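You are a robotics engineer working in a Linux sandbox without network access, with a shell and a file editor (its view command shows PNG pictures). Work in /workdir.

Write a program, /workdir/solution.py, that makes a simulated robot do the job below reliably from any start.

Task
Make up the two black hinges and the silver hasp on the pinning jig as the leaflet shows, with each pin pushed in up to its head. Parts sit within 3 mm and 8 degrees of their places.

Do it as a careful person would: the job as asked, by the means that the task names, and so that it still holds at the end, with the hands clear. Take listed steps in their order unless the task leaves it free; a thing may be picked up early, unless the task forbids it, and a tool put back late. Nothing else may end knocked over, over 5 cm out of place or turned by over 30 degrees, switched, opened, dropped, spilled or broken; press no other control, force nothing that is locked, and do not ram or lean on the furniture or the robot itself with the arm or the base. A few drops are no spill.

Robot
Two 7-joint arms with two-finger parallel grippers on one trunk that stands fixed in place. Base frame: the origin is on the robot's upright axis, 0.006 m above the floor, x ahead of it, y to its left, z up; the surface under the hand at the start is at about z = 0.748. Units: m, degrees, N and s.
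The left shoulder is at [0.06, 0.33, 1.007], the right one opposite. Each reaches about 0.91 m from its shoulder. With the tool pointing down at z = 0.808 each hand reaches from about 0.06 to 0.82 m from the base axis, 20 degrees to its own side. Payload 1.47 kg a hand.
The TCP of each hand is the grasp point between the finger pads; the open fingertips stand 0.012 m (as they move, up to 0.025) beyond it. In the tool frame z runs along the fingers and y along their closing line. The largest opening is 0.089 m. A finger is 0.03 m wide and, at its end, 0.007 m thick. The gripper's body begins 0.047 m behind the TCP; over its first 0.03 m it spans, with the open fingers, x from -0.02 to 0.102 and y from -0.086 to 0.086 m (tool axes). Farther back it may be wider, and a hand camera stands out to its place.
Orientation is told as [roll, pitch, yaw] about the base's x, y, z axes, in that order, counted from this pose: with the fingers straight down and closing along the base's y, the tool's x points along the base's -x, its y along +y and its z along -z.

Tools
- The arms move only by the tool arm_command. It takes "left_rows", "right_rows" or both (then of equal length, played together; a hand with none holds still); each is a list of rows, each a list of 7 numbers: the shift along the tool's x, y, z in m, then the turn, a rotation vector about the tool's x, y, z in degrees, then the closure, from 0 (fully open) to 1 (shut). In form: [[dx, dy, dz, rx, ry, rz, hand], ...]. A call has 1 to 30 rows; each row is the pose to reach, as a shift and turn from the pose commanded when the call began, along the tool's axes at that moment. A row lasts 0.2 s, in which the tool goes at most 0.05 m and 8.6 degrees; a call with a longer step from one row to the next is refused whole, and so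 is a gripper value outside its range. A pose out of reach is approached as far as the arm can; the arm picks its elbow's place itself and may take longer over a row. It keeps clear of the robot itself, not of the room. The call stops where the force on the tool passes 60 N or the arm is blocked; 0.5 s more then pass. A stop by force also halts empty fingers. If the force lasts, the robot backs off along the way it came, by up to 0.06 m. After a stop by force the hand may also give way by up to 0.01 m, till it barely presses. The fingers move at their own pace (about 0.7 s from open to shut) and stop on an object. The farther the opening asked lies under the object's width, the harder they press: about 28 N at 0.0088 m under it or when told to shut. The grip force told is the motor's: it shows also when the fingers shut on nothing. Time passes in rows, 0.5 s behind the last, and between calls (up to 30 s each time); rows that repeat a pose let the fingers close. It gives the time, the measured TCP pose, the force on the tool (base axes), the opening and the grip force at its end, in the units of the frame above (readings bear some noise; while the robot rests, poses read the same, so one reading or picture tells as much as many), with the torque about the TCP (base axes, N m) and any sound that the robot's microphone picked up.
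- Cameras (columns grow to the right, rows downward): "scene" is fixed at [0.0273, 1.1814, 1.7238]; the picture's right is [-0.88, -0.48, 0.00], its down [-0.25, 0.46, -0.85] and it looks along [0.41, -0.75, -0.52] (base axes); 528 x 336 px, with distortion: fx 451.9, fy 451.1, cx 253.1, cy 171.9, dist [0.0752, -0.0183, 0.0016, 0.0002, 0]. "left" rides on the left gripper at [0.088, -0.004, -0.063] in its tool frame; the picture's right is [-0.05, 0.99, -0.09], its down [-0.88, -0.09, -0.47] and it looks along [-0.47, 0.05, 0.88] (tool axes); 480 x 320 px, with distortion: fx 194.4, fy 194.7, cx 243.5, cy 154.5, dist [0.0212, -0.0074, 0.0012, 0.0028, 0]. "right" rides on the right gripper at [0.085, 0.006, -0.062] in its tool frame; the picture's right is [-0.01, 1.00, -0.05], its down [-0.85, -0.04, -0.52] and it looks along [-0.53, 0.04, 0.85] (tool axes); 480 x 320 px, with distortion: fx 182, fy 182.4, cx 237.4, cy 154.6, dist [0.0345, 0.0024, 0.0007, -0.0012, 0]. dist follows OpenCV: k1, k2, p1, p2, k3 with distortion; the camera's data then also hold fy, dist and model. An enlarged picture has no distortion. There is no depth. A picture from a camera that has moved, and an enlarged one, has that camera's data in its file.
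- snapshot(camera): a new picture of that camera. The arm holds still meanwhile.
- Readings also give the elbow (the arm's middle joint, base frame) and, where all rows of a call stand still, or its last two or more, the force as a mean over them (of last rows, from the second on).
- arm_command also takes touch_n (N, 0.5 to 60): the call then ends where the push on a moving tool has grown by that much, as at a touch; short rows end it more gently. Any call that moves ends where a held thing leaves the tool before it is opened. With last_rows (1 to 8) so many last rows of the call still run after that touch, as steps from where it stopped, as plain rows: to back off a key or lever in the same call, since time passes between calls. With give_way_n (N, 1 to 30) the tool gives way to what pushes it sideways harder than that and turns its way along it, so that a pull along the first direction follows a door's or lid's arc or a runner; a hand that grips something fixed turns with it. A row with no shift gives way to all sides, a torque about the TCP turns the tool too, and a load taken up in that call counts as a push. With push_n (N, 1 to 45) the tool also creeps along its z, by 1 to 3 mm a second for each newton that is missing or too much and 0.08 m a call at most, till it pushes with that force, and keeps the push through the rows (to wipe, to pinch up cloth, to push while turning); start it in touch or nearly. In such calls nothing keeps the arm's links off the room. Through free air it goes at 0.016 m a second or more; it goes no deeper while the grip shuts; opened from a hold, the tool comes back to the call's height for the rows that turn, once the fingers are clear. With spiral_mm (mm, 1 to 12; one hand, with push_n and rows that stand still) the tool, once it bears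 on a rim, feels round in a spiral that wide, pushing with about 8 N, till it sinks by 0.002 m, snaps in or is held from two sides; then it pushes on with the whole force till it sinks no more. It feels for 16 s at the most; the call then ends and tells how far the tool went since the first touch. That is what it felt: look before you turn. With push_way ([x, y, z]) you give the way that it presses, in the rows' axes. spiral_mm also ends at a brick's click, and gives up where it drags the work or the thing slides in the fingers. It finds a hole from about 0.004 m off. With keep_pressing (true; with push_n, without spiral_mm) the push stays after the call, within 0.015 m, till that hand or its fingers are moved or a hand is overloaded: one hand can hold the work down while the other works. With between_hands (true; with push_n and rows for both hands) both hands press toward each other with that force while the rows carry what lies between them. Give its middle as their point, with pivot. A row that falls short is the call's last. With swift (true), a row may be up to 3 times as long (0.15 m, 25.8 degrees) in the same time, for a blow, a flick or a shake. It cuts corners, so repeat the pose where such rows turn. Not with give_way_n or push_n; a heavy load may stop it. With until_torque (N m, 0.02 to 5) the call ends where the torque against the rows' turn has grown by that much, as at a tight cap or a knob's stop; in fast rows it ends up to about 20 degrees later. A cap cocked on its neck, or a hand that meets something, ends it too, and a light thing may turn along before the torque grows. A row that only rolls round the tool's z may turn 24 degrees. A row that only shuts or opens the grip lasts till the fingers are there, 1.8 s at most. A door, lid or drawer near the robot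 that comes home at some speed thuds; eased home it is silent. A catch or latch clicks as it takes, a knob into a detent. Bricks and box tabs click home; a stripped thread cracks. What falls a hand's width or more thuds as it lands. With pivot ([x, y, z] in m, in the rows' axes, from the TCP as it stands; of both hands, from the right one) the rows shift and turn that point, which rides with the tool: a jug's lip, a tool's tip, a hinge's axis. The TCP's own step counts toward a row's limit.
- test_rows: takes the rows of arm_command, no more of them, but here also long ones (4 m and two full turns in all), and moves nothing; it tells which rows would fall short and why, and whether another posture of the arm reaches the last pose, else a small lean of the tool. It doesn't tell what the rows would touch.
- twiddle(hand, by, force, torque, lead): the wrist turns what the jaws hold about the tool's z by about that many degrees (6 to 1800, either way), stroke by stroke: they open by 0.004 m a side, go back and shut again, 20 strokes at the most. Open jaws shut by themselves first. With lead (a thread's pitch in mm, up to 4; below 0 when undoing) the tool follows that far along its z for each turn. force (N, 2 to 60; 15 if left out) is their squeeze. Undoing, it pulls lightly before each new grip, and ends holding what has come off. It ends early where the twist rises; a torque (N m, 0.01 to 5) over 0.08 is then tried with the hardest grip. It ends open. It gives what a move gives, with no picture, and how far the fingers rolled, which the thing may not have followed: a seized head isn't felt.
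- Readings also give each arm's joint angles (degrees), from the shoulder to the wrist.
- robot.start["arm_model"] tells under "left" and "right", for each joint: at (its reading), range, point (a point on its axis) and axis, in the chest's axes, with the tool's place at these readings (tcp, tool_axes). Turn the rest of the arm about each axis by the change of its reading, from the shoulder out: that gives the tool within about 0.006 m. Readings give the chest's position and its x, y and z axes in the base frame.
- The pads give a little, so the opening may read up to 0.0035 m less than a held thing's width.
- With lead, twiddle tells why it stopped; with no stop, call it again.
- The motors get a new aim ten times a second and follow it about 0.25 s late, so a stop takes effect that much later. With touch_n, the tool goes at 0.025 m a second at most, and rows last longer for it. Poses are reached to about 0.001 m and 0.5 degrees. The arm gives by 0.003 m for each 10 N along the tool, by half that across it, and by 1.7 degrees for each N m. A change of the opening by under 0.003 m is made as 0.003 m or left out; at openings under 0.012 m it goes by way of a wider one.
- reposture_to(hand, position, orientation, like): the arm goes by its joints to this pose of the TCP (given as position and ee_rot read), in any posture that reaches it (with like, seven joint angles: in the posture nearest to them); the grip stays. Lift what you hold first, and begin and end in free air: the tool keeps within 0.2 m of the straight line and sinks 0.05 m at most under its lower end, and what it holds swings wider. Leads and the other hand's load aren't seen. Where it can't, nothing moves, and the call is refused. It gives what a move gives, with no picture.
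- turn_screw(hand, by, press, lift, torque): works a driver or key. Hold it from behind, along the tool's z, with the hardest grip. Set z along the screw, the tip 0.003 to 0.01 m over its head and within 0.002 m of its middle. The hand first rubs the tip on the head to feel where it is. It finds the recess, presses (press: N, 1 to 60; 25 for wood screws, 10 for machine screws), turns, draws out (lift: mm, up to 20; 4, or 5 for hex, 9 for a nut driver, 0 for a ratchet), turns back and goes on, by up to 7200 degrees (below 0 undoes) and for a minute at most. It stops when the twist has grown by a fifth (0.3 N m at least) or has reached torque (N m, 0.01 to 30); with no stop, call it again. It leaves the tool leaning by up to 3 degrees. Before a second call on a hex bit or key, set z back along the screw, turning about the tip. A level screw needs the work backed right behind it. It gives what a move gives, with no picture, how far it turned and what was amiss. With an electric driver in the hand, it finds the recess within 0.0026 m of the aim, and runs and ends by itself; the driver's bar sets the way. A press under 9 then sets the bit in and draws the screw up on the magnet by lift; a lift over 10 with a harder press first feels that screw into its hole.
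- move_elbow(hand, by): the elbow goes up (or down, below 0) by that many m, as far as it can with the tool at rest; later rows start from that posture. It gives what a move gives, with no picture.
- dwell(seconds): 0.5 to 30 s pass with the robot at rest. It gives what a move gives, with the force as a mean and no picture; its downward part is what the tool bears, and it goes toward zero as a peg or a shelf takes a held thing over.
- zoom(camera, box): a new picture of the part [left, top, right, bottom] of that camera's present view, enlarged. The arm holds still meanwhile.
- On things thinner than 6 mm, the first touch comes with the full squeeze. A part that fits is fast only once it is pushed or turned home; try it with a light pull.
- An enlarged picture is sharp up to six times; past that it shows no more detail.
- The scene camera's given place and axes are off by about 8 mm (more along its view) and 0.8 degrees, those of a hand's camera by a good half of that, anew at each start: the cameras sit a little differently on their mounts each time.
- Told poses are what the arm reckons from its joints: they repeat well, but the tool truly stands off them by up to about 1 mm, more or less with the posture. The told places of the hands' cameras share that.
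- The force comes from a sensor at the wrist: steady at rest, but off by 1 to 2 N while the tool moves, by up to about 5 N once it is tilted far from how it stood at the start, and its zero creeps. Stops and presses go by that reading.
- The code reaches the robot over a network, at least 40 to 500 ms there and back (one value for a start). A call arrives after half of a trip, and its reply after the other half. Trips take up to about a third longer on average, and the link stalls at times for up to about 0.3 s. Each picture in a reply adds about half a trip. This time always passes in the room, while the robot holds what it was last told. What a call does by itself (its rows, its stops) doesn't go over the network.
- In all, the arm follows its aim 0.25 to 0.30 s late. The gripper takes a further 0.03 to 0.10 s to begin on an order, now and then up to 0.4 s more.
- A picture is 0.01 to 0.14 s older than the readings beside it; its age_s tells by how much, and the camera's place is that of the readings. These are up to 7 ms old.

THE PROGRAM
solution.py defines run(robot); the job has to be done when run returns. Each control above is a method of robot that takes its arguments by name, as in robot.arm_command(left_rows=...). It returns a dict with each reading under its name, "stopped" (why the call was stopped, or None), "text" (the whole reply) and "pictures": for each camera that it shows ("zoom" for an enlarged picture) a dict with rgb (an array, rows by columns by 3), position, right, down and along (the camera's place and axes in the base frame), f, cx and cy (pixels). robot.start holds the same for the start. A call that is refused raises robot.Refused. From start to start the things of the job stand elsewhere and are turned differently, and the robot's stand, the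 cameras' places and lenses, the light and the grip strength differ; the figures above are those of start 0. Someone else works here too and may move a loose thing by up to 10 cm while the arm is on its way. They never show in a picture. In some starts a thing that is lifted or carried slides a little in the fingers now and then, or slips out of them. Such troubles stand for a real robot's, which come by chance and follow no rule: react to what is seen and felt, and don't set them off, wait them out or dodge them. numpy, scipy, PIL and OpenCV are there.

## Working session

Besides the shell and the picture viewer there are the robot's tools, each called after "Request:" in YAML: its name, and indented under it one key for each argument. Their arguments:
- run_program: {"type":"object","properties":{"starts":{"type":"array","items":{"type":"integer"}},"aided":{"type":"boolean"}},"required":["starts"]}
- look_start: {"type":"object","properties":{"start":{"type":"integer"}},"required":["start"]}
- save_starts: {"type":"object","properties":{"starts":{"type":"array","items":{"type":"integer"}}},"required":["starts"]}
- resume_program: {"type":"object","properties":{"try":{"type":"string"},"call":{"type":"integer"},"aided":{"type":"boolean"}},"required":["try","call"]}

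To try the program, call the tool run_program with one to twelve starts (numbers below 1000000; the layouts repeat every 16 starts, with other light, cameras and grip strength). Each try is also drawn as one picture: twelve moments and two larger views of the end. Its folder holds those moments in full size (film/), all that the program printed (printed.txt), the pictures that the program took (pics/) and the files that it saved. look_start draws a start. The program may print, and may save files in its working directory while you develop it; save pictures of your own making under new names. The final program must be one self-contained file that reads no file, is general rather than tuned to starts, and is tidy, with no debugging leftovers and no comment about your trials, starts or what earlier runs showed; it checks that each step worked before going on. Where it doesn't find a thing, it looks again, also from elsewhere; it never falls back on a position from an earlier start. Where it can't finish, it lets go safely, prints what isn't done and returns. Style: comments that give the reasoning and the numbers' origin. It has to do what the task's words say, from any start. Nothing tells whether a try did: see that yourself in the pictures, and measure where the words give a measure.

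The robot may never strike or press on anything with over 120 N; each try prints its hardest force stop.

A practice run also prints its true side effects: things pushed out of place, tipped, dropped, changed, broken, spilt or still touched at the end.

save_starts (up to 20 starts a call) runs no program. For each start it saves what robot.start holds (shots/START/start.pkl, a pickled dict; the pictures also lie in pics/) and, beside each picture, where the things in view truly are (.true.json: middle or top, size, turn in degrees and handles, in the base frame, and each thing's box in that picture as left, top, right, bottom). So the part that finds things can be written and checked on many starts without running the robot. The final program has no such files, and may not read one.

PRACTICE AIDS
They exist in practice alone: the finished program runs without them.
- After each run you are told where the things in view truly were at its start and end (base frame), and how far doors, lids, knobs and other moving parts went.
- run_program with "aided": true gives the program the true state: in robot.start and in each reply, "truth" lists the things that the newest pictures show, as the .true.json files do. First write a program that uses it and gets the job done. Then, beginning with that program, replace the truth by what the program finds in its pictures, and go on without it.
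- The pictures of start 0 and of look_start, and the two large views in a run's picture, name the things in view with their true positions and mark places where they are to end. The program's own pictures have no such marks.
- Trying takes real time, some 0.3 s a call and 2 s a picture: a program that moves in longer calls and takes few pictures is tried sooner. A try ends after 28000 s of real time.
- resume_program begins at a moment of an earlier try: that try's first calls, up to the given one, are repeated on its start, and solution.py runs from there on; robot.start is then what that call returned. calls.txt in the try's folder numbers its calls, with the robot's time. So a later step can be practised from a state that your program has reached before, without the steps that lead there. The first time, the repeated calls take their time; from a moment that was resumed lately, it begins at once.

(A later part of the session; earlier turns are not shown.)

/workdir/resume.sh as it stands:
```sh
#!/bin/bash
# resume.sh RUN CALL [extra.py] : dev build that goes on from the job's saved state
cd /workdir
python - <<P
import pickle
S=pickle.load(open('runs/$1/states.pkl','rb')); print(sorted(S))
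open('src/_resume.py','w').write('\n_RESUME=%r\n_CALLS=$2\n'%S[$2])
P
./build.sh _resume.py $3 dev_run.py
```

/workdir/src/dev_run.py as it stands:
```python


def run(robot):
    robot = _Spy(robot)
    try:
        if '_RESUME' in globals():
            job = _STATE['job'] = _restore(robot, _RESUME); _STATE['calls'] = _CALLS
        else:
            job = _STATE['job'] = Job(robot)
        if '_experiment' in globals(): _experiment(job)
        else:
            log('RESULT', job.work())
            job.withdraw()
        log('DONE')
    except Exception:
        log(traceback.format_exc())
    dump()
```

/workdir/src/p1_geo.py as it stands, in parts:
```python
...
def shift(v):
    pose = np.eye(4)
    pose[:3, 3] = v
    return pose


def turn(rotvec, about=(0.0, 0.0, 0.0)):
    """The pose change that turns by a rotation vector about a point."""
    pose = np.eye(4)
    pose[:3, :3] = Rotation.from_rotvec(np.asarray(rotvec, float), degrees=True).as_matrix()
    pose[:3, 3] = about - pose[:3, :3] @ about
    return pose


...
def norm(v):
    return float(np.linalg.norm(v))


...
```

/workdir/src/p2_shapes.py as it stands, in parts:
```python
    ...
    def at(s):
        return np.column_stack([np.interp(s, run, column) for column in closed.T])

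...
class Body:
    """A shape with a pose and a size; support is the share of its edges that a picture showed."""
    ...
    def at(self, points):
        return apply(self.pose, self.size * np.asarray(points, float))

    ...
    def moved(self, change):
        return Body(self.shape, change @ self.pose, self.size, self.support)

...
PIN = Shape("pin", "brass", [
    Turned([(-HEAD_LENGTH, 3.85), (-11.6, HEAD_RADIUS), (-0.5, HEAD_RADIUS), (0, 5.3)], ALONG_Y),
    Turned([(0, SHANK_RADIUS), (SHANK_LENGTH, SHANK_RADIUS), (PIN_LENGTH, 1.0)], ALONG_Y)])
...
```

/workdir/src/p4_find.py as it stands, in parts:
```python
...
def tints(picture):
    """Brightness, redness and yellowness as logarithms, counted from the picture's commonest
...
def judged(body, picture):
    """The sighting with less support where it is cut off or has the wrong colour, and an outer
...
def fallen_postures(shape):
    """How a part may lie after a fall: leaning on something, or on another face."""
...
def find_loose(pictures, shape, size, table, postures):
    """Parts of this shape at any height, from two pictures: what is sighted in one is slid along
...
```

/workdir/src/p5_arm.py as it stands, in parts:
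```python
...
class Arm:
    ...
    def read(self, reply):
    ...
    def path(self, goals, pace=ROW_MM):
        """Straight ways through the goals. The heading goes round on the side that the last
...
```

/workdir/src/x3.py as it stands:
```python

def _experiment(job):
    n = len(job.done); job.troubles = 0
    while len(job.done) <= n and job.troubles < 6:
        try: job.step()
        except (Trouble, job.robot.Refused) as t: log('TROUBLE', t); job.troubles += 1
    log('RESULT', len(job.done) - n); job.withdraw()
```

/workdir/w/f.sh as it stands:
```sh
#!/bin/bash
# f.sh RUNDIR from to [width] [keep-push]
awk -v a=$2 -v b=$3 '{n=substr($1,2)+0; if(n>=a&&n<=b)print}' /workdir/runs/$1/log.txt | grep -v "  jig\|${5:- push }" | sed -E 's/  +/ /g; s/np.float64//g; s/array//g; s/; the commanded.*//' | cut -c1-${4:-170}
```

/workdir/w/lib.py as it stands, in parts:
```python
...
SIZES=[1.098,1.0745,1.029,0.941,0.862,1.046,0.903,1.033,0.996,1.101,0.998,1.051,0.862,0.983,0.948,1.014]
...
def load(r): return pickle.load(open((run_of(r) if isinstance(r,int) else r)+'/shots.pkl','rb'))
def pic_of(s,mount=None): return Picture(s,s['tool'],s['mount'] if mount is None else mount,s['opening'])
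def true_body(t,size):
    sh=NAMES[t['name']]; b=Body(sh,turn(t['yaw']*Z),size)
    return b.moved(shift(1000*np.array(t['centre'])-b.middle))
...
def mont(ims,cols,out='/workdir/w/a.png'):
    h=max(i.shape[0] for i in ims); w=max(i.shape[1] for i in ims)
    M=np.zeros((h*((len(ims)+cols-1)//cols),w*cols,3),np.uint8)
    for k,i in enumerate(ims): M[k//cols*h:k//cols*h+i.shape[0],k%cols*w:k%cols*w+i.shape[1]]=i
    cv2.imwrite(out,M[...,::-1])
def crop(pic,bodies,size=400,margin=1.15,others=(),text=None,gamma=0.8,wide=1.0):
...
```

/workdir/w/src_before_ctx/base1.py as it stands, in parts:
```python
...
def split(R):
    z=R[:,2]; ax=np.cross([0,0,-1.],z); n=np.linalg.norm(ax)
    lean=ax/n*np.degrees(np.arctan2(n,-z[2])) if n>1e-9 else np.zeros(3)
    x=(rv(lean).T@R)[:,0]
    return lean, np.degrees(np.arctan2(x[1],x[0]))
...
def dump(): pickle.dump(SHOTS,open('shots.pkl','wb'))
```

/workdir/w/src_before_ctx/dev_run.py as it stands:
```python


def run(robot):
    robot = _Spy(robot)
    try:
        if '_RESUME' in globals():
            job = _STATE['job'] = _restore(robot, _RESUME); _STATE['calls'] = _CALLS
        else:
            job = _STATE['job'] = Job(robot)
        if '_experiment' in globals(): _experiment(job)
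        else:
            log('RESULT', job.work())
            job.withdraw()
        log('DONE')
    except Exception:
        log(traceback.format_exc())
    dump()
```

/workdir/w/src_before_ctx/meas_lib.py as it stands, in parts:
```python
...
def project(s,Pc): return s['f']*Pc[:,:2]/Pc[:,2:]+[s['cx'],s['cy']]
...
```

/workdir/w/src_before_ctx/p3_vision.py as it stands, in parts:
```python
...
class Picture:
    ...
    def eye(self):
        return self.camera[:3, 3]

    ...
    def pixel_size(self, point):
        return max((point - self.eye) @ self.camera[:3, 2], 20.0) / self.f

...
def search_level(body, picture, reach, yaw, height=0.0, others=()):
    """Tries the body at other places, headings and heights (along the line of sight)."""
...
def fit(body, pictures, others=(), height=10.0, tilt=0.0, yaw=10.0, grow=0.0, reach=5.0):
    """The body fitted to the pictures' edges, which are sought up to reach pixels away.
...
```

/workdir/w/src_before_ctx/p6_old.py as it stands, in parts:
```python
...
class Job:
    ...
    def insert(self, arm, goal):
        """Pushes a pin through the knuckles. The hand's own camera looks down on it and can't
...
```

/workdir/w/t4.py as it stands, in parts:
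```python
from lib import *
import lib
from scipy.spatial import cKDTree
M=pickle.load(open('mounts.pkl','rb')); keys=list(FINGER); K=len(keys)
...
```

```bash
cd /workdir && w/f.sh 033_start63 887 1200 150 | grep -v " at \|SLID\| part " | head -90
```

```text
[887 0s] STEP 9 pin None
[895 1321s] gap 40.80 jig 42.27 leaf 0.97 pin [652.6 -27.3 731.2] yaw -94.7 tilt 24.4 sup 0.81 | err [-0.4 1.7 0.2] yaw 81.0 tilt 114
[895 1321s] PUSH left (([-0.86, -9.96, 0. ]), (85.09130491763855))
[907 1342s] found
[907 1342s] found
[911 1352s] found
[911 1352s] found
[915 1365s] found
[915 1365s] found
[919 1376s] found
[919 1376s] found
[923 1386s] found pin [652.7 -29.5 732.7] yaw -94.2 tilt 23.0 sup 0.68 | err [-0.3 -0.5 1.7] yaw 81.0 tilt 114
[923 1386s] found pin [652.5 -29.5 732.7] yaw -94.6 tilt 23.5 sup 0.68 | err [-0.5 -0.5 1.7] yaw 81.0 tilt 114
[923 1386s] carry 12.428455000714733 left (([ -3.91, -48.39, 0. ]), (-4.618523221785476))
[928 1400s] look pin [653.6 -27.9 731.1] yaw -95.2 tilt 23.5 sup 0.84 | err [0.6 1.1 0.1] yaw 81.0 tilt 114
[930 1401s] look pin [653.7 -28.2 732.3] yaw -95.2 tilt 23.5 sup 0.86 | err [0.7 0.8 1.3] yaw 81.0 tilt 114
[933 1407s] TOUCHED
[940 1416s] found
[940 1416s] found pin [651.9 -27.6 731.1] yaw -95.1 tilt 25.0 sup 0.71 | err [-1.1 1.4 0.1] yaw 81.0 tilt 114
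[940 1416s] RESCUE right 11.6 [ -0. -15.68 0.61] (([ 0.44, 4.98, -0. ]), (174.9081448962802)) (([ 19.25, -23.02, 0. ]), (39.890741682547926)) 25.00868
[945 1433s] look pin [653.4 -27.8 731.4] yaw -94.7 tilt 25.0 sup 0.79 | err [0.4 1.2 0.4] yaw 81.0 tilt 114
[947 1434s] look pin [653.7 -28. 730.9] yaw -94.6 tilt 25.0 sup 0.81 | err [ 0.7 1. -0.1] yaw 81.0 tilt 114
[951 1441s] TOUCHED
[951 1441s] RESCUE right 11.6 [ 0. 5.62 -9.32] (([-0.44, -4.98, 0. ]), (174.9081448962802)) (([ 11.8 , -16.16, 0. ]), (36.15156924444529)) 25.00868690
[955 1445s] look pin [654.1 -27.8 730.7] yaw -94.7 tilt 25.0 sup 0.82 | err [ 1.1 1.2 -0.3] yaw 81.0 tilt 114
[957 1446s] look pin [653.9 -27.7 731.4] yaw -94.7 tilt 25.0 sup 0.79 | err [0.9 1.3 0.4] yaw 81.0 tilt 114
[963 1456s] grip miss [ 0.19 0.13 -0.21] [ 0.1 -0.5 0.6]
[964 1457s] gripped 12.0 11.711447777530585 [-0.5 -1. 0.7] 28.2
[964 1457s] DRAWOUT
[973 1475s] put down [-0.09 -0.22 3.36] [ 0.1 -0.9 0.1]
[981 1485s] found pin [ 363.6 -108. 710. ] yaw 125.9 tilt 0.0 sup 0.87 | err [0.6 1. 1. ] yaw -53.0 tilt 86
[981 1485s] carry 17.026827748766625 left (([-14.66, 20.25, 0. ]), (-144.10986713395476))
[984 1493s] look pin [ 362.9 -109.1 710.7] yaw 126.1 tilt 0.0 sup 0.95 | err [-0.1 -0.1 1.7] yaw -53.0 tilt 86
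[986 1495s] look pin [ 363. -109. 711.] yaw 126.1 tilt 0.0 sup 0.93 | err [-0. 0. 2.] yaw -53.0 tilt 86
[989 1499s] grip miss [-0.01 -0.36 0.18] [-0.3 -0.2 0.1]
[990 1500s] gripped 12.0 11.71144777766182 [-0.2 -0.1 0.2] 27.8
[997 1512s] held pin [635.6 -25.3 747.7] yaw -95.7 tilt 3.6 sup 0.93 | err [-0.4 0.7 0.7] yaw 86.0 tilt 86 slid [-0.72 0.4 -1.35] [-4.07 0.04 -1.19] 1
[1003 1516s] held pin [638.6 -26. 741.9] yaw -94.8 tilt 0.4 sup 0.94 | err [-0.4 2. -0.1] yaw 86.0 tilt 90 slid [ 0.09 -0.23 0.21] [0.19 0. 0.15] 12.0
[1025 1537s] gap 24.98 jig 24.48 leaf 0.94 pin [670.3 -29. 741. ] yaw -93.4 tilt 2.7 sup 0.85 | err [-0.7 2. -0. ] yaw 85.0 tilt 93
[1025 1537s] PUSH left (([-0.86, -9.96, 0. ]), (85.09130491763855))
[1067 1588s] gap 0.29 jig -0.89 leaf 0.98 pin [695.6 -31.9 742.3] yaw -94.9 tilt 0.0 sup 0.91 | err [-0.4 0.1 0.3] yaw 87.0 tilt 89
[1068 1588s] placed outer hasp leaf [703.3 -13.7 742.3] yaw -93.3 tilt 0.0 sup 0.96 | err [-0.7 1.3 0.3] yaw -93.0 tilt 0 [0.1 1.11 0.06] [ 0. -0. 1.6
[1068 1588s] placed hasp strap [697.4 -76.1 742.2] yaw -95.9 tilt 0.0 sup 0.94 | err [-0.6 0.9 0.2] yaw -96.0 tilt 0 [-0.18 0.77 0.01] [ 0. -0. -0.94]
[1077 1600s] gap 0.48 jig -0.32 leaf 0.87 pin [705. 84.1 742. ] yaw -94.3 tilt 0.5 sup 0.94 | err [-1. 0.1 0. ] yaw 86.0 tilt 90
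[1078 1600s] placed outer hinge leaf [713. 102. 742.2] yaw -93.5 tilt 0.0 sup 0.85 | err [-1. -0. 0.2] yaw -93.0 tilt 0 [0.11 0.81 0.01] [ 0. -0. 1.43
[1078 1600s] placed inner hinge leaf [709.7 65.5 742.2] yaw -96.2 tilt 0.0 sup 0.89 | err [-0.3 0.5 0.2] yaw -96.0 tilt 0 [ 0.06 0.65 -0.05] [ 0. 0. -
[1085 1610s] gap -0.17 jig -1.09 leaf 0.86 pin [715.6 199.6 742.5] yaw -94.8 tilt 0.7 sup 0.78 | err [-0.4 -0.4 0.5] yaw 86.0 tilt 90
[1086 1610s] placed outer hinge leaf [722.8 217.7 742.3] yaw -93.4 tilt 0.0 sup 0.81 | err [-1.2 -0.3 0.3] yaw -93.0 tilt 0 [0.03 0.74 0.11] [ 0. -0. 
[1086 1610s] placed inner hinge leaf [718.9 181.6 742.8] yaw -96.4 tilt 0.9 sup 0.89 | err [-1.1 0.6 0.8] yaw -96.0 tilt 0 [-0.28 0.02 0.52] [-0.36 -0
[1086 1610s] RESULT 1
[1090 1619s] DONE
```

```bash
cd /workdir/w && cat > t26.py <<'P'
from lib import *
S=[s for s in load('/workdir/runs/033_start63') if s['tag']=='look_around']
size=1.0096
b0=Body(PIN,turn(-94.7*Z)@turn(24*X),size); b0=b0.moved(shift([653,-29,731]-b0.middle)); ims=[]
for a,b in zip(S[::2],S[1::2]):
    if b['call']>945: break
    pics=[pic_of(a),pic_of(b)]
    for p in pics:
        f=fit(search_level(b0,p,5,0),[p],height=0.1)
        px=p.project(f.middle)
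        def sample(values, points):
            columns, rows = np.clip(p.project(points) + 0.5, 0, p.limit).astype(int).T
            return values[rows, columns]
        left, own, right = (sample(tints(p), f.at([[x, y, 0] for y in (-9, -5, 15, 30)]))@ [0, 0.3, 1] for x in (-11, 0, 11))
        print(b['call'],px.round(),'%.2f %.2f'%(f.support,judged(f,p).support),own,own-np.maximum(left,right), 'pix %.2f'%p.pixel_size(f.middle))
        ims.append(crop(p,[f],250,1.6))
mont(ims,6)
P
python t26.py
```

```text
907 [255. 145.] 0.74 0.74 [0.71 0.72 0.47 0.77] [0.56 0.57 0.47 0.8 ] pix 0.66
907 [258. 150.] 0.70 0.70 [0.82 0.81 0.81 0.88] [0.66 0.66 0.77 0.88] pix 0.68
911 [ 23. 314.] 0.78 0.50 [0.6  0.6  0.84 0.82] [0.43 0.43 0.69 0.46] pix 0.77
911 [ 42. 305.] 0.61 0.39 [0.82 0.82 0.95 0.86] [0.66 0.66 0.81 0.84] pix 0.80
915 [191. 357.] 0.00 0.00 [-0.01 -0.    0.01  0.05] [-0.05 -0.01  0.03  0.07] pix 0.72
915 [201. 356.] 0.00 0.00 [-0.01 -0.05 -0.06 -0.06] [-0.12 -0.15 -0.14 -0.01] pix 0.74
919 [329. 328.] 0.87 0.39 [0.19 0.19 0.03 0.14] [ 0.01  0.02 -0.28  0.12] pix 0.63
919 [334. 326.] 0.00 0.00 [0.11 0.19 0.08 0.19] [-0.1  -0.11 -0.63  0.17] pix 0.64
923 [148. 195.] 0.54 0.54 [0.9  0.85 0.83 0.71] [0.75 0.7  0.82 0.7 ] pix 0.70
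923 [155. 196.] 0.74 0.74 [0.91 0.95 0.86 0.85] [0.75 0.8  0.7  0.84] pix 0.72
940 [240. 163.] 0.73 0.73 [0.72 0.72 0.51 0.69] [0.57 0.57 0.51 0.69] pix 0.70
940 [250. 169.] 0.68 0.68 [0.9  0.9  0.78 0.89] [0.75 0.75 0.76 0.88] pix 0.72
```

View /workdir/w/a.png

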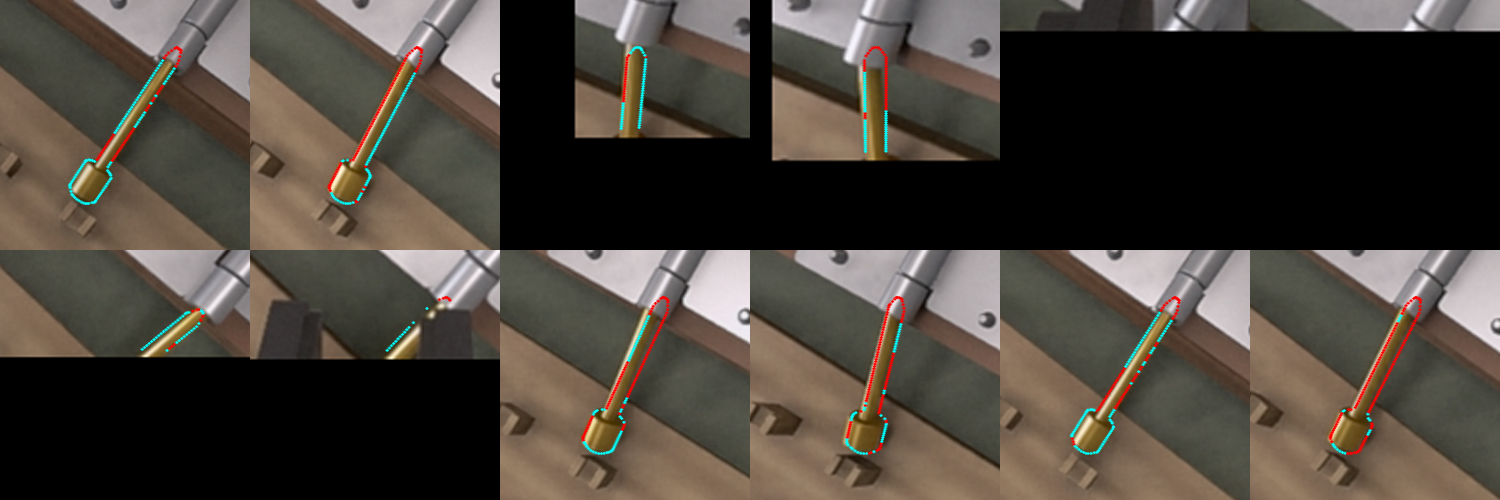

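```bash
cd /workdir/w && nproc && cat > t28.py <<'P'
from lib import *
from multiprocessing import Pool
def one(d):
    n=int(d.split('start')[1]); size=SIZES[n%16]
    log=open(d+'/log.txt').read(); m=re.findall(r'size ([0-9.]+) \[ *(\S+) +(\S+) +([0-9.]+)',log)
    if not m: return []
    size=float(m[0][0]); table=float(m[0][3])-32*size
    S=[s for s in load(d) if s['tag']=='look_around']; out=[]
    for a,b in zip(S[::2],S[1::2]):
        if b['call']-a['call']>5: continue
        pics=[pic_of(a),pic_of(b)]
        T=[1000*np.array(t['centre']) for t in (a['truth'] or [])+(b['truth'] or []) if t['name']=='long hinge pin']
        for k,post in enumerate(([np.eye(4)],fallen_postures(PIN))):
            for bd in find_loose(pics,PIN,size,table,post):
                e=min([norm((t-bd.middle)[:2]) for t in T] or [999])
                out.append((d[-11:],b['call'],k,bd.support,e,bd.middle,bd.tilt))
    return out
_d=distinct
def distinct(b,l): return _d(b,0.45)
with Pool(os.cpu_count()) as p: R=sum(p.map(one,sorted(glob.glob('/workdir/runs/02[679]_*')+glob.glob('/workdir/runs/030_*')),1),[])
pickle.dump(R,open('pinsight.pkl','wb'))
for k in (0,1):
    for name,f in (('true',lambda e:e<6),('near',lambda e:6<=e<40),('false',lambda e:e>=40)):
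        print(k,name,np.histogram([r[3] for r in R if r[2]==k and f(r[4])],np.arange(0.45,1.01,0.05))[0])
P
time python t28.py
```

```text
2
Still running in the background as job /tmp/bash_jobs.1000/16bb02ed6066 (pid 7649).
```

```bash
cat /tmp/bash_jobs.1000/16bb02ed6066/stdout; cd /workdir/w; python - <<'P'
import pickle,numpy as np
R=pickle.load(open('pinsight.pkl','rb'))
for r in R:
    if r[4]>=6 and r[3]>0.58: print(r[0],r[1],r[2],'%.2f %.0f'%(r[3],r[4]),r[5].round(),round(r[6]))
P
```

```text
2
0 true [ 0  0  0  0 21  2  8 36 30 73 91]
0 near [0 0 0 0 1 0 0 0 0 0 0]
0 false [0 0 0 0 2 0 0 0 0 0 0]
1 true [ 0  0  0  0 25  4  7 29 37 60 98]
1 near [0 0 0 0 0 1 0 0 0 0 0]
1 false [0 0 0 0 3 0 0 0 0 0 0]
027_start43 532 1 0.71 29 [ 681. -163.  883.] 30
030_start52 1207 0 0.66 125 [ 595. -181.  741.] 0
030_start52 1207 1 0.68 125 [ 595. -180.  741.] 6
030_start52 1239 1 0.66 120 [ 853. -159.  781.] 4
030_start63 54 0 0.70 107 [ 525. -101.  714.] 0
030_start63 54 1 0.70 108 [ 525. -102.  716.] 1
030_start63 203 0 0.65 7 [605.  26. 723.] 0
```

```bash
cd /workdir/w && cat > t29.py <<'P'
from lib import *
R=pickle.load(open('pinsight.pkl','rb')); ims=[]; last=None
for r in R:
    if r[2]==0 and r[4]<6 and r[3]<0.8:
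        if r[0]!=last: S=[s for s in load('/workdir/runs/'+r[0]) if s['tag']=='look_around']; last=r[0]
        i=[s['call'] for s in S].index(r[1]); size=SIZES[int(r[0][-2:])%16]; line=''
        for s in S[i-1:i+1]:
            p=pic_of(s); t=min([t for t in s['truth'] if t['name']=='long hinge pin'],key=lambda t:norm(1000*np.array(t['centre'])-r[5]))
            f=max((fit(search_level(true_body(dict(t,yaw=t['yaw']+h),size),p,4,0),[p],height=1) for h in (0,180)),key=lambda b:b.support)
            def sample(values, points):
                columns, rows = np.clip(p.project(points) + 0.5, 0, p.limit).astype(int).T
                return values[rows, columns]
            left, own, right = (sample(tints(p), f.at([[x, y, 0] for y in (-9, -5, 15, 30)]))@ [0, 0.3, 1] for x in (-11, 0, 11))
            ex=own-np.maximum(left,right)
            line+=' | %.2f %.2f own %.2f ex %.2f %.2f'%(f.support,judged(f,p).support,own.mean(),ex[:2].mean(),ex[2:].mean())
        ims.append(crop(p,[f],150,1.4)); print(r[0],r[1],'%.2f'%r[3],line)
mont(ims,10)
P
python t29.py
```

```text
026_start32 157 0.69  | 0.97 0.68 own 0.17 ex -0.14 0.32 | 0.97 0.68 own 0.27 ex -0.09 0.46
026_start32 157 0.69  | 0.97 0.68 own 0.25 ex -0.03 0.36 | 0.97 0.68 own 0.23 ex -0.14 0.40
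026_start32 343 0.69  | 0.96 0.67 own 0.23 ex -0.07 0.36 | 0.96 0.67 own 0.25 ex -0.11 0.43
026_start32 343 0.67  | 0.94 0.66 own 0.24 ex -0.05 0.35 | 0.98 0.69 own 0.23 ex -0.13 0.41
026_start32 568 0.69  | 0.95 0.67 own 0.20 ex -0.09 0.32 | 0.97 0.68 own 0.24 ex -0.13 0.44
027_start38 148 0.79  | 0.78 0.78 own 0.44 ex 0.45 0.12 | 0.68 0.47 own 0.32 ex -0.00 0.32
027_start38 413 0.78  | 0.87 0.87 own 0.31 ex 0.22 0.09 | 0.67 0.47 own 0.26 ex -0.14 0.36
027_start38 413 0.75  | 0.84 0.84 own 0.38 ex 0.34 0.11 | 0.72 0.51 own 0.29 ex -0.09 0.33
027_start39 304 0.76  | 0.96 0.53 own 0.72 ex 0.06 0.43 | 0.88 0.76 own 0.81 ex 0.58 0.59
027_start40 178 0.67  | 0.95 0.67 own 0.23 ex 0.02 0.24 | 0.90 0.63 own 0.25 ex 0.02 0.20
027_start40 178 0.66  | 0.93 0.65 own 0.25 ex 0.03 0.26 | 0.92 0.64 own 0.30 ex 0.05 0.24
027_start40 337 0.68  | 0.95 0.67 own 0.27 ex 0.08 0.27 | 0.93 0.65 own 0.29 ex 0.07 0.31
027_start40 494 0.69  | 0.95 0.66 own 0.30 ex 0.06 0.33 | 0.97 0.68 own 0.27 ex 0.03 0.29
027_start41 387 0.68  | 0.99 0.70 own 0.32 ex -0.02 0.38 | 0.93 0.93 own 0.42 ex 0.12 0.44
027_start42 197 0.65  | 0.94 0.66 own 0.35 ex 0.00 0.33 | 0.94 0.66 own 0.32 ex 0.06 0.23
027_start42 552 0.66  | 0.97 0.68 own 0.31 ex -0.04 0.32 | 0.93 0.65 own 0.33 ex 0.08 0.25
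027_start43 166 0.76  | 0.97 0.81 own 0.68 ex 0.42 0.43 | 0.93 0.58 own 0.63 ex -0.14 0.51
027_start45 363 0.68  | 0.97 0.68 own 0.30 ex 0.07 0.33 | 0.95 0.66 own 0.41 ex 0.04 0.57
029_start48 127 0.68  | 0.94 0.94 own 0.54 ex 0.13 0.54 | 0.98 0.69 own 0.30 ex -0.04 0.23
029_start48 385 0.69  | 0.97 0.68 own 0.31 ex 0.01 0.25 | 0.95 0.67 own 0.41 ex -0.02 0.47
029_start54 146 0.71  | 0.69 0.69 own 0.41 ex 0.17 0.35 | 0.75 0.53 own 0.36 ex 0.04 0.40
029_start54 485 0.78  | 0.62 0.62 own 0.59 ex 0.36 0.56 | 0.62 0.62 own 0.66 ex 0.45 0.56
030_start49 394 0.67  | 0.97 0.97 own 0.43 ex 0.19 0.24 | 0.93 0.65 own 0.57 ex 0.79 -0.02
030_start50 562 0.69  | 0.98 0.69 own 0.27 ex 0.02 0.25 | 0.95 0.66 own 0.28 ex 0.08 0.19
030_start50 593 0.65  | 0.35 0.24 own 0.34 ex 0.05 0.48 | 0.97 0.68 own 0.31 ex -0.00 0.31
030_start50 679 0.78  | 0.74 0.74 own 0.74 ex 0.58 0.64 | 0.60 0.60 own 0.93 ex 0.43 0.74
030_start50 893 0.77  | 0.71 0.71 own 0.66 ex 0.43 0.62 | 0.59 0.59 own 0.91 ex 0.38 0.72
030_start50 939 0.66  | 0.98 0.69 own 0.32 ex -0.00 0.40 | 0.78 0.55 own 0.35 ex -0.08 0.52
030_start63 144 0.74  | 0.27 0.27 own 0.74 ex 0.52 0.64 | 0.26 0.26 own 0.61 ex 0.17 0.72
030_start63 179 0.66  | 0.92 0.66 own 0.78 ex 0.13 0.61 | 0.91 0.43 own 0.67 ex -0.09 0.45
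030_start63 841 0.67  | 0.50 0.50 own 0.75 ex 0.60 0.58 | 0.44 0.44 own 0.76 ex 0.52 0.67
```

View /workdir/w/a.png

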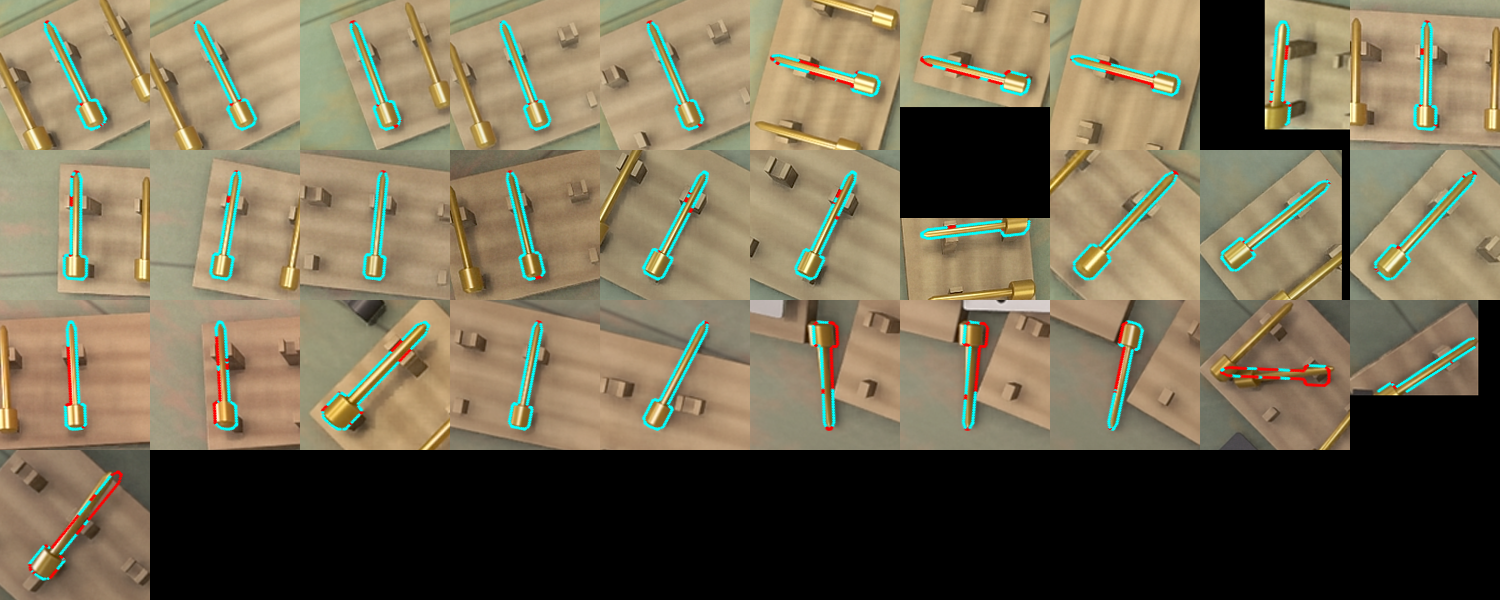

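```bash
cd /workdir && python - <<'P'
import sys; sys.path.insert(0,'w'); from ed import Ed
e=Ed('p4_find.py')
e('''    if shape is PIN:   # yellower than both sides, at the head and along the shank
        left, own, right = (sample(tints(picture), body.at([[x, y, 0] for y in (-9, -5, 15, 30)]))
                            @ [0, 0.3, 1] for x in (-11, 0, 11))
        excess = own - np.maximum(left, right)
''','''    if shape is PIN:   # beside its streak of light, head and shank are yellower than the ground
        spots = body.at([[[x, y, 0] for x in (-11, -aside, aside, 11)]
                         for y, aside in ((-9, 3.0), (-5, 3.0), (15, 1.0), (24, 1.0))])
        yellow = sample(tints(picture), spots) @ [0, 0.3, 1]
        own = yellow[1:3].max(0)
        excess = own - yellow[::3].max(0)
''')
P
cd w; python - <<'P'
s=open('t28.py').read()
s=s.replace("zip(S[::2],S[1::2])","list(zip(S[::2],S[1::2]))[::3]").replace("def distinct(b,l): return _d(b,0.45)","import lib\nlib.distinct=lambda b,l: _d(b,0.45)")
s+='''
for r in R:
    if (r[4]>=6 and r[3]>0.55) or (r[4]<6 and r[3]<0.7): print(r[0],r[1],r[2],'%.2f %.0f'%(r[3],r[4]),r[5].round(),round(r[6]))
'''
open('t28.py','w').write(s)
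P
time python t28.py
```

```text
0 true [ 1  0  0  2  1  1  5 15 16 36 54]
0 near [2 2 3 0 0 0 0 0 0 0 0]
0 false [3 2 2 0 0 0 0 0 0 0 0]
1 true [ 1  0  0  3  3  2  4 11 18 38 52]
1 near [3 1 2 0 0 0 0 0 0 0 0]
1 false [6 4 4 0 0 0 0 0 0 0 0]
026_start34 335 0 0.47 0 [ 623. -149.  852.] 0
026_start34 335 1 0.49 0 [ 623. -149.  851.] 3
026_start34 498 0 0.66 1 [ 623. -149.  852.] 0
026_start34 498 1 0.67 1 [ 623. -149.  852.] 1
027_start39 304 0 0.59 18 [562. -79. 750.] 0
027_start39 304 1 0.67 1 [ 572. -106.  776.] 0
027_start43 540 0 0.57 87 [ 602. -212.  848.] 0
027_start43 540 1 0.57 87 [ 603. -212.  848.] 2
030_start52 108 0 0.62 2 [ 568. -112.  756.] 0
030_start52 108 1 0.64 2 [582. -80. 756.] 3
030_start52 108 1 0.62 2 [596. -48. 756.] 3
030_start52 108 1 0.62 2 [ 568. -112.  756.] 0
030_start52 1245 0 0.56 131 [ 854. -177.  780.] 0
030_start52 1245 1 0.58 121 [ 854. -159.  778.] 15
030_start52 1245 1 0.56 97 [843. -75. 757.] 15
030_start52 1245 1 0.56 170 [ 856. -232.  781.] 30
030_start52 1260 0 0.63 1 [609. -55. 754.] 0
030_start52 1260 0 0.58 30 [726. -23. 761.] 0
030_start52 1260 0 0.57 31 [724.  23. 761.] 8
030_start52 1260 1 0.67 1 [609. -55. 754.] 3
030_start52 1260 1 0.60 30 [726. -23. 761.] 9
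030_start52 1260 1 0.59 30 [724.  21. 762.] 15
real	7m4.417s
user	13m44.854s
sys	0m3.623s
```

```bash
cd /workdir && python - <<'P'
import sys; sys.path.insert(0,'w'); from ed import Ed
e=Ed('p4_find.py')
e('''    return distinct(found, 0.65)
''','''    return distinct(found, 0.6 if shape is PIN else 0.65)   # little else has a pin's colour
''')
P
./resume.sh 030_start49 540 x3.py
```

```text
[49, 75, 182, 206, 244, 285, 304, 388, 412, 516, 540, 615, 731, 821, 853, 856, 882]
```

Request:
resume_program:
  try: "030_start49"
  call: 540
  aided: true

```text
start 49: the program ran to its end; ended at 1286 s after 266 calls; force stops 0; side effects: none; picture: runs/034_start49/film.png
truly, at the start (base frame, m): outer hinge leaf middle [0.568, 0.228, 0.854], turned -111.0 degrees; inner hinge leaf middle [0.509, -0.164, 0.854], turned -74.0 degrees; long hinge pin middle [0.647, 0.086, 0.85], turned -110.0 degrees; outer hinge leaf middle [0.546, 0.139, 0.854], turned 159.0 degrees; inner hinge leaf middle [0.534, -0.252, 0.854], turned -74.0 degrees; long hinge pin middle [0.632, 0.046, 0.85], turned -110.0 degrees; outer hasp leaf middle [0.6, 0.312, 0.854], turned -111.0 degrees; slotted hasp strap middle [0.567, -0.369, 0.854], turned -74.0 degrees; long hinge pin middle [0.618, 0.005, 0.85], turned -110.0 degrees; trunk staple middle [0.666, -0.265, 0.837], turned -16.0 degrees; inner leaf board middle [0.541, -0.278, 0.835], turned -74.0 degrees; pin board middle [0.623, 0.015, 0.837], turned -110.0 degrees; outer leaf board middle [0.568, 0.23, 0.836], turned -111.0 degrees
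truly, at the end (base frame, m): outer hinge leaf middle [0.755, 0.021, 0.864], turned -95.0 degrees; inner hinge leaf middle [0.769, 0.103, 0.869], turned -88.0 degrees; long hinge pin middle [0.645, 0.083, 0.85], turned -109.0 degrees; outer hinge leaf middle [0.768, 0.141, 0.868], turned -87.0 degrees; inner hinge leaf middle [0.534, -0.252, 0.854], turned -74.0 degrees; long hinge pin middle [0.631, 0.043, 0.85], turned -109.0 degrees; outer hasp leaf middle [0.6, 0.312, 0.854], turned -111.0 degrees; slotted hasp strap middle [0.567, -0.369, 0.854], turned -74.0 degrees; long hinge pin middle [0.762, 0.122, 0.864], turned -103.0 degrees; trunk staple middle [0.736, -0.197, 0.868], turned 85.0 degrees; outer leaf board middle [0.568, 0.23, 0.836], turned -111.0 degrees; inner leaf board middle [0.541, -0.278, 0.835], turned -74.0 degrees; pin board middle [0.622, 0.013, 0.837], turned -110.0 degrees; guide plate middle [0.719, 0.602, 0.851], turned 32.0 degrees; leaflet middle [0.927, -0.138, 0.976], turned -99.0 degrees; back stop middle [0.682, 0.661, 0.851], turned -148.0 degrees
```

```bash
cd /workdir && w/f.sh 034_start49 540 1200 170 | grep -v " at \|SLID\| part " | head -60; ./resume.sh 030_start52 74 x3.py
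```

```text
[540 0s] STEP 4 outer hinge leaf None
[548 885s] found outer hinge leaf [699.5 126. 829.6] yaw -100.3 tilt 0.0 sup 0.96 | err [ 1.5 -1. 0.6] yaw -100.0 tilt 0 outer hinge leaf [769.6 140.5 867.3] yaw -87.5 ti
[548 885s] carry 23.67370286184191 left (([ -5.36, -29.52, 0. ]), (-10.28707555166047))
[553 897s] look outer hinge leaf [697.7 126.6 829. ] yaw -100.4 tilt 0.0 sup 0.94 | err [-0.3 -0.4 0. ] yaw -100.0 tilt 0
[555 900s] look outer hinge leaf [697.9 126.4 829.1] yaw -100.4 tilt 0.0 sup 0.93 | err [-0.1 -0.6 0.1] yaw -100.0 tilt 0
[558 904s] TOUCHED
[564 913s] found outer hinge leaf [699.6 125.7 829.6] yaw -100.2 tilt 0.0 sup 0.98 | err [ 1.6 -1.3 0.6] yaw -100.0 tilt 0 outer hinge leaf [769.6 140.2 867. ] yaw -87.4 
[564 913s] RESCUE left 11.4 [ 0. -8.48 8.69] (([ -4.45, -24.6 , 0. ]), (-10.246397618350173)) (([-20.78, -13.9 , 0. ]), (-56.20731327715823)) 5.807642007468466e-14 5.4460
[569 925s] look outer hinge leaf [697.7 126.5 828.9] yaw -100.4 tilt 0.0 sup 0.90 | err [-0.3 -0.5 -0.1] yaw -100.0 tilt 0
[571 928s] look outer hinge leaf [697.9 126.5 829. ] yaw -100.4 tilt 0.0 sup 0.86 | err [-0.1 -0.5 -0. ] yaw -100.0 tilt 0
[574 932s] TOUCHED
[574 932s] RESCUE left 47.7 [-18.15 -0.5 3.67] (([ -4.45, -24.6 , 0. ]), (-10.246397618350173)) (([-21.39, -12.95, 0. ]), (-58.80513231714417)) 5.807642007468466e-14 5.45
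[578 937s] look outer hinge leaf [697.7 126.6 828.7] yaw -100.2 tilt 0.0 sup 0.83 | err [-0.3 -0.4 -0.3] yaw -100.0 tilt 0
[580 939s] look outer hinge leaf [697.7 126.2 828.9] yaw -100.4 tilt 0.0 sup 0.85 | err [-0.3 -0.8 -0.1] yaw -100.0 tilt 0
[583 944s] TOUCHED
[583 944s] RESCUE left 11.4 [ -0. -29.07 4.08] (([ 0.89, 4.92, -0. ]), (-10.246397618350187)) (([ 4.16, 2.78, -0. ]), (-56.20731327715823)) 5.807642007468466e-14 5.453789
[587 948s] look outer hinge leaf [697.7 126.2 829.3] yaw -100.4 tilt 0.0 sup 0.79 | err [-0.3 -0.8 0.3] yaw -100.0 tilt 0
[589 951s] look outer hinge leaf [697.9 126.1 829.4] yaw -100.3 tilt 0.0 sup 0.70 | err [-0.1 -0.9 0.4] yaw -100.0 tilt 0
[592 955s] TOUCHED
[592 955s] RESCUE left 47.7 [-18.15 -22.27 -1.16] (([ 0.89, 4.92, -0. ]), (-10.246397618350187)) (([ 4., 3., -0.]), (-53.17756068629045)) 5.807642007468466e-14 5.44645296
[596 960s] look outer hinge leaf [697.6 126.3 829.5] yaw -100.3 tilt 0.0 sup 0.73 | err [-0.4 -0.7 0.5] yaw -100.0 tilt 0
[598 962s] look outer hinge leaf [697.4 126.6 828.5] yaw -100.3 tilt 0.0 sup 0.65 | err [-0.6 -0.4 -0.5] yaw -100.0 tilt 0
[601 967s] TOUCHED
[601 967s] DRAG left (([ -1.29, -14.94, 0. ]), (-94.91566844602774)) [-112.39 -56.96 -27.8 ] [-112.39 -59.92 -26.34]
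[614 993s] found outer hinge leaf [678.8 128.8 829.6] yaw -100.5 tilt 0.0 sup 0.95 | err [ 1.8 -0.2 0.6] yaw -100.0 tilt 0 outer hinge leaf [770.3 140.3 867. ] yaw -87.4 
[614 993s] carry 23.673702861739308 left (([ -5.44, -29.5 , 0. ]), (-10.453342150400024))
[619 1004s] look outer hinge leaf [677. 129.3 829.5] yaw -100.4 tilt 0.0 sup 0.89 | err [-0. 0.3 0.5] yaw -100.0 tilt 0
[621 1006s] look outer hinge leaf [677.2 129. 829.6] yaw -100.5 tilt 0.0 sup 0.94 | err [0.2 0. 0.6] yaw -100.0 tilt 0
[624 1010s] TOUCHED
[630 1019s] found outer hinge leaf [678.7 128.4 829.6] yaw -100.6 tilt 0.0 sup 0.95 | err [ 1.7 -0.6 0.6] yaw -100.0 tilt 0
[630 1019s] RESCUE left 11.4 [ 0. -8.48 8.69] (([ -4.58, -24.58, 0. ]), (-10.55170737832381)) (([-20.78, -13.9 , 0. ]), (-56.20731327715823)) 3.5478708984222597e-15 3.549
[635 1028s] look outer hinge leaf [676.7 129.3 829.1] yaw -100.5 tilt 0.0 sup 0.94 | err [-0.3 0.3 0.1] yaw -100.0 tilt 0
[637 1031s] look outer hinge leaf [676.6 129.1 829.3] yaw -100.5 tilt 0.0 sup 0.90 | err [-0.4 0.1 0.3] yaw -100.0 tilt 0
[642 1038s] TOUCHED
[642 1038s] RESCUE left 11.4 [ 0. 27.52 8.69] (([ -4.58, -24.58, 0. ]), (-10.55170737832381)) (([-20.99, -13.58, 0. ]), (-57.10790387736155)) 3.5478708984222597e-15 3.493
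[646 1042s] look outer hinge leaf [677.1 129.2 829.6] yaw -100.3 tilt 0.0 sup 0.90 | err [0.1 0.2 0.6] yaw -100.0 tilt 0
[648 1044s] look outer hinge leaf [677.1 129. 829.3] yaw -100.4 tilt 0.0 sup 0.91 | err [ 0.1 -0. 0.3] yaw -100.0 tilt 0
[651 1049s] TOUCHED
[651 1049s] RESCUE left 47.7 [-18.15 -0.5 3.67] (([ -4.58, -24.58, 0. ]), (-10.55170737832381)) (([-18.6 , -16.71, 0. ]), (-48.06447324681147)) 3.5478708984222597e-15 3.5
[655 1053s] look outer hinge leaf [676.9 129. 829.3] yaw -100.4 tilt 0.0 sup 0.91 | err [-0.1 0. 0.3] yaw -100.0 tilt 0
[657 1055s] look outer hinge leaf [677. 129.2 829.4] yaw -100.3 tilt 0.0 sup 0.92 | err [0. 0.2 0.4] yaw -100.0 tilt 0
[659 1059s] TOUCHED
[659 1059s] RESCUE left 47.7 [-18.15 21.5 3.67] (([ -4.58, -24.58, 0. ]), (-10.55170737832381)) (([-20.78, -13.9 , 0. ]), (-56.20731327715823)) 3.5478708984222597e-15 3.5
[663 1063s] look outer hinge leaf [677.1 129.1 830.3] yaw -100.4 tilt 0.0 sup 0.93 | err [0.1 0.1 1.3] yaw -100.0 tilt 0
[665 1065s] look outer hinge leaf [677.2 129.1 829.6] yaw -100.4 tilt 0.0 sup 0.90 | err [0.2 0.1 0.6] yaw -100.0 tilt 0
[668 1070s] TOUCHED
[668 1070s] RESCUE left 11.4 [0. 6.93 4.08] (([ 0.92, 4.92, -0. ]), (-10.551707378323814)) (([ 4.2 , 2.72, -0. ]), (-57.107903877361544)) 3.5478708984222597e-15 3.4856608
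[672 1074s] look outer hinge leaf [676.9 129. 829.6] yaw -100.5 tilt 0.0 sup 0.89 | err [-0.1 -0. 0.6] yaw -100.0 tilt 0
[674 1077s] look outer hinge leaf [677.2 129.1 829.6] yaw -100.3 tilt 0.0 sup 0.71 | err [0.2 0.1 0.6] yaw -100.0 tilt 0
[676 1081s] TOUCHED
[676 1081s] RESCUE left 47.7 [-18.15 -22.27 -1.16] (([ 0.92, 4.92, -0. ]), (-10.551707378323814)) (([ 1.53, 4.76, -0. ]), (-17.76896697322225)) 3.5478708984222597e-15 3.4
[680 1085s] look outer hinge leaf [677. 129.2 829.5] yaw -100.4 tilt 0.0 sup 0.97 | err [0. 0.2 0.5] yaw -100.0 tilt 0
[682 1088s] look outer hinge leaf [677. 129.2 829.7] yaw -100.4 tilt 0.0 sup 0.96 | err [0. 0.2 0.7] yaw -100.0 tilt 0
[684 1091s] TOUCHED
[684 1091s] RESCUE left 47.7 [-18.15 -0.27 -1.16] (([ 0.92, 4.92, -0. ]), (-10.551707378323814)) (([ 4.28, 2.59, -0. ]), (-58.80513231714417)) 3.5478708984222597e-15 3.49
[688 1095s] look outer hinge leaf [677.1 129.3 829.8] yaw -100.4 tilt 0.0 sup 0.94 | err [0.1 0.3 0.8] yaw -100.0 tilt 0
[690 1098s] look outer hinge leaf [677.1 128.8 829.8] yaw -100.4 tilt 0.0 sup 0.78 | err [ 0.1 -0.2 0.8] yaw -100.0 tilt 0
[692 1102s] TOUCHED
[692 1102s] DRAG left (([-0.43, -4.98, 0. ]), (85.08433155397226)) [-113.19 -76.7 -26.67] [-113.19 -79.51 -26.34]
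[705 1129s] found outer hinge leaf [664.1 129.7 829.6] yaw -107.9 tilt 0.0 sup 0.93 | err [ 1.1 -0.3 0.6] yaw -108.0 tilt 0
[48, 74, 200, 235, 258, 293, 313, 347, 368, 418, 565, 668, 692, 707, 722, 742, 784, 804, 834, 900, 923, 1106, 1129, 1151, 1180, 1201, 1232, 1277]
```

Request:
resume_program:
  try: "030_start52"
  call: 74
  aided: true

```text
start 52: the program ran to its end; ended at 251 s after 58 calls; force stops 0; side effects: none; picture: runs/035_start52/film.png
truly, at the start (base frame, m): outer hinge leaf middle [0.558, 0.119, 0.757], turned -89.0 degrees; inner hinge leaf middle [0.6, -0.251, 0.759], turned -107.0 degrees; long hinge pin middle [0.598, -0.049, 0.756], turned -114.0 degrees; outer hinge leaf middle [0.56, 0.043, 0.757], turned -89.0 degrees; inner hinge leaf middle [0.577, -0.326, 0.759], turned -107.0 degrees; long hinge pin middle [0.584, -0.081, 0.756], turned -114.0 degrees; outer hasp leaf middle [0.557, 0.194, 0.757], turned -89.0 degrees; slotted hasp strap middle [0.548, -0.425, 0.759], turned -107.0 degrees; long hinge pin middle [0.57, -0.113, 0.756], turned -114.0 degrees; trunk staple middle [0.688, 0.008, 0.744], turned 36.0 degrees; pin board middle [0.575, -0.105, 0.745], turned -114.0 degrees; inner leaf board middle [0.571, -0.347, 0.743], turned -107.0 degrees; outer leaf board middle [0.558, 0.12, 0.742], turned -89.0 degrees
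truly, at the end (base frame, m): outer hinge leaf middle [0.558, 0.119, 0.757], turned -89.0 degrees; inner hinge leaf middle [0.6, -0.251, 0.759], turned -107.0 degrees; long hinge pin middle [0.598, -0.049, 0.756], turned -114.0 degrees; outer hinge leaf middle [0.56, 0.043, 0.757], turned -89.0 degrees; inner hinge leaf middle [0.577, -0.326, 0.759], turned -107.0 degrees; long hinge pin middle [0.584, -0.081, 0.756], turned -114.0 degrees; outer hasp leaf middle [0.557, 0.194, 0.757], turned -89.0 degrees; slotted hasp strap middle [0.548, -0.425, 0.759], turned -107.0 degrees; long hinge pin middle [0.57, -0.113, 0.756], turned -114.0 degrees; trunk staple middle [0.76, -0.26, 0.769], turned -88.0 degrees; inner leaf board middle [0.571, -0.347, 0.743], turned -107.0 degrees; spacer sleeve middle [0.637, 0.44, 0.751], turned -46.0 degrees; large thumb nut middle [0.671, 0.405, 0.749], turned -46.0 degrees; large thumb nut middle [0.706, 0.37, 0.749], turned -46.0 degrees; back stop middle [0.696, 0.462, 0.757], turned -46.0 degrees; plate board middle [0.696, 0.462, 0.743], turned -46.0 degrees
```

```bash
cd /workdir && w/f.sh 035_start52 74 1200 170 | grep -v " at \|SLID\| part " | head -60
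```

```text
[74 0s] STEP 0 staple None
[84 163s] found staple [ 710.2 -101.9 744.7] yaw 34.9 tilt 0.0 sup 0.86 | err [-0.8 1.1 0.7] yaw 35.0 tilt 0
[84 163s] STAGE 5.160184054259297 right (([ 8.2 , 5.73, -0. ]), (124.93098884541237)) [ 396. -140. 744.66] -59.999999999999986
[89 176s] look staple [ 711.5 -103.3 745.1] yaw 35.1 tilt 0.0 sup 0.96 | err [ 0.5 -0.3 1.1] yaw 35.0 tilt 0
[91 179s] look staple [ 711.4 -103. 744.7] yaw 35.1 tilt 0.0 sup 0.94 | err [0.4 0. 0.7] yaw 35.0 tilt 0
[96 188s] grip miss [-0.4 0.27 -0.26] [-0.1 0. 0.2]
[97 189s] gripped 15.6 15.553729167186953 [ 0. -0.1 0.1] 27.6
[103 203s] put down [-0.14 -1.25 -0.28] [ 0.5 -0.1 -0.4]
[105 207s] carry 33.92004423895452 right (([ 12.82, -21.81, 0. ]), (29.98139918937318))
[109 211s] look staple [ 395.6 -141.5 744.8] yaw -59.9 tilt 0.4 sup 0.91 | err [-0.4 -0.5 0.8] yaw -60.0 tilt 0
[111 214s] look staple [ 396.2 -141.5 745.1] yaw -60.0 tilt 0.4 sup 0.90 | err [ 0.2 -0.5 1.1] yaw -60.0 tilt 0
[114 221s] grip miss [ 0.68 -0.12 -0.1 ] [ 0.2 0.2 -0.3]
[115 223s] gripped 15.6 15.55372916713808 [ 0.5 0.1 -0.3] 27.9
[120 232s] held staple [ 759.6 -258.9 783.6] yaw -88.3 tilt 0.1 sup 0.93 | err [-0.4 1.1 0.6] yaw -88.0 tilt 0 slid [ 0.6 0.01 -0.2 ] [ 0. -0. -0.32] 15.6
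[124 237s] held staple [ 758.9 -259.1 776.3] yaw -87.9 tilt 0.1 sup 0.92 | err [-0.1 0.9 1.3] yaw -88.0 tilt 1 slid [ 0.01 -0.06 -0.15] [ 0. -0. -0.01] 15.6
[126 242s] seat [0.36 0.1 0.23] [0.5 0. 0.4]
[130 246s] placed staple [ 759.2 -259.2 769. ] yaw -87.5 tilt 0.0 sup 0.87 | err [-0.8 0.8 -0. ] yaw -88.0 tilt 0 [0.2 0.12 0.16] [-0. 0. 0.3]
[130 246s] RESULT 1
[132 251s] DONE
```

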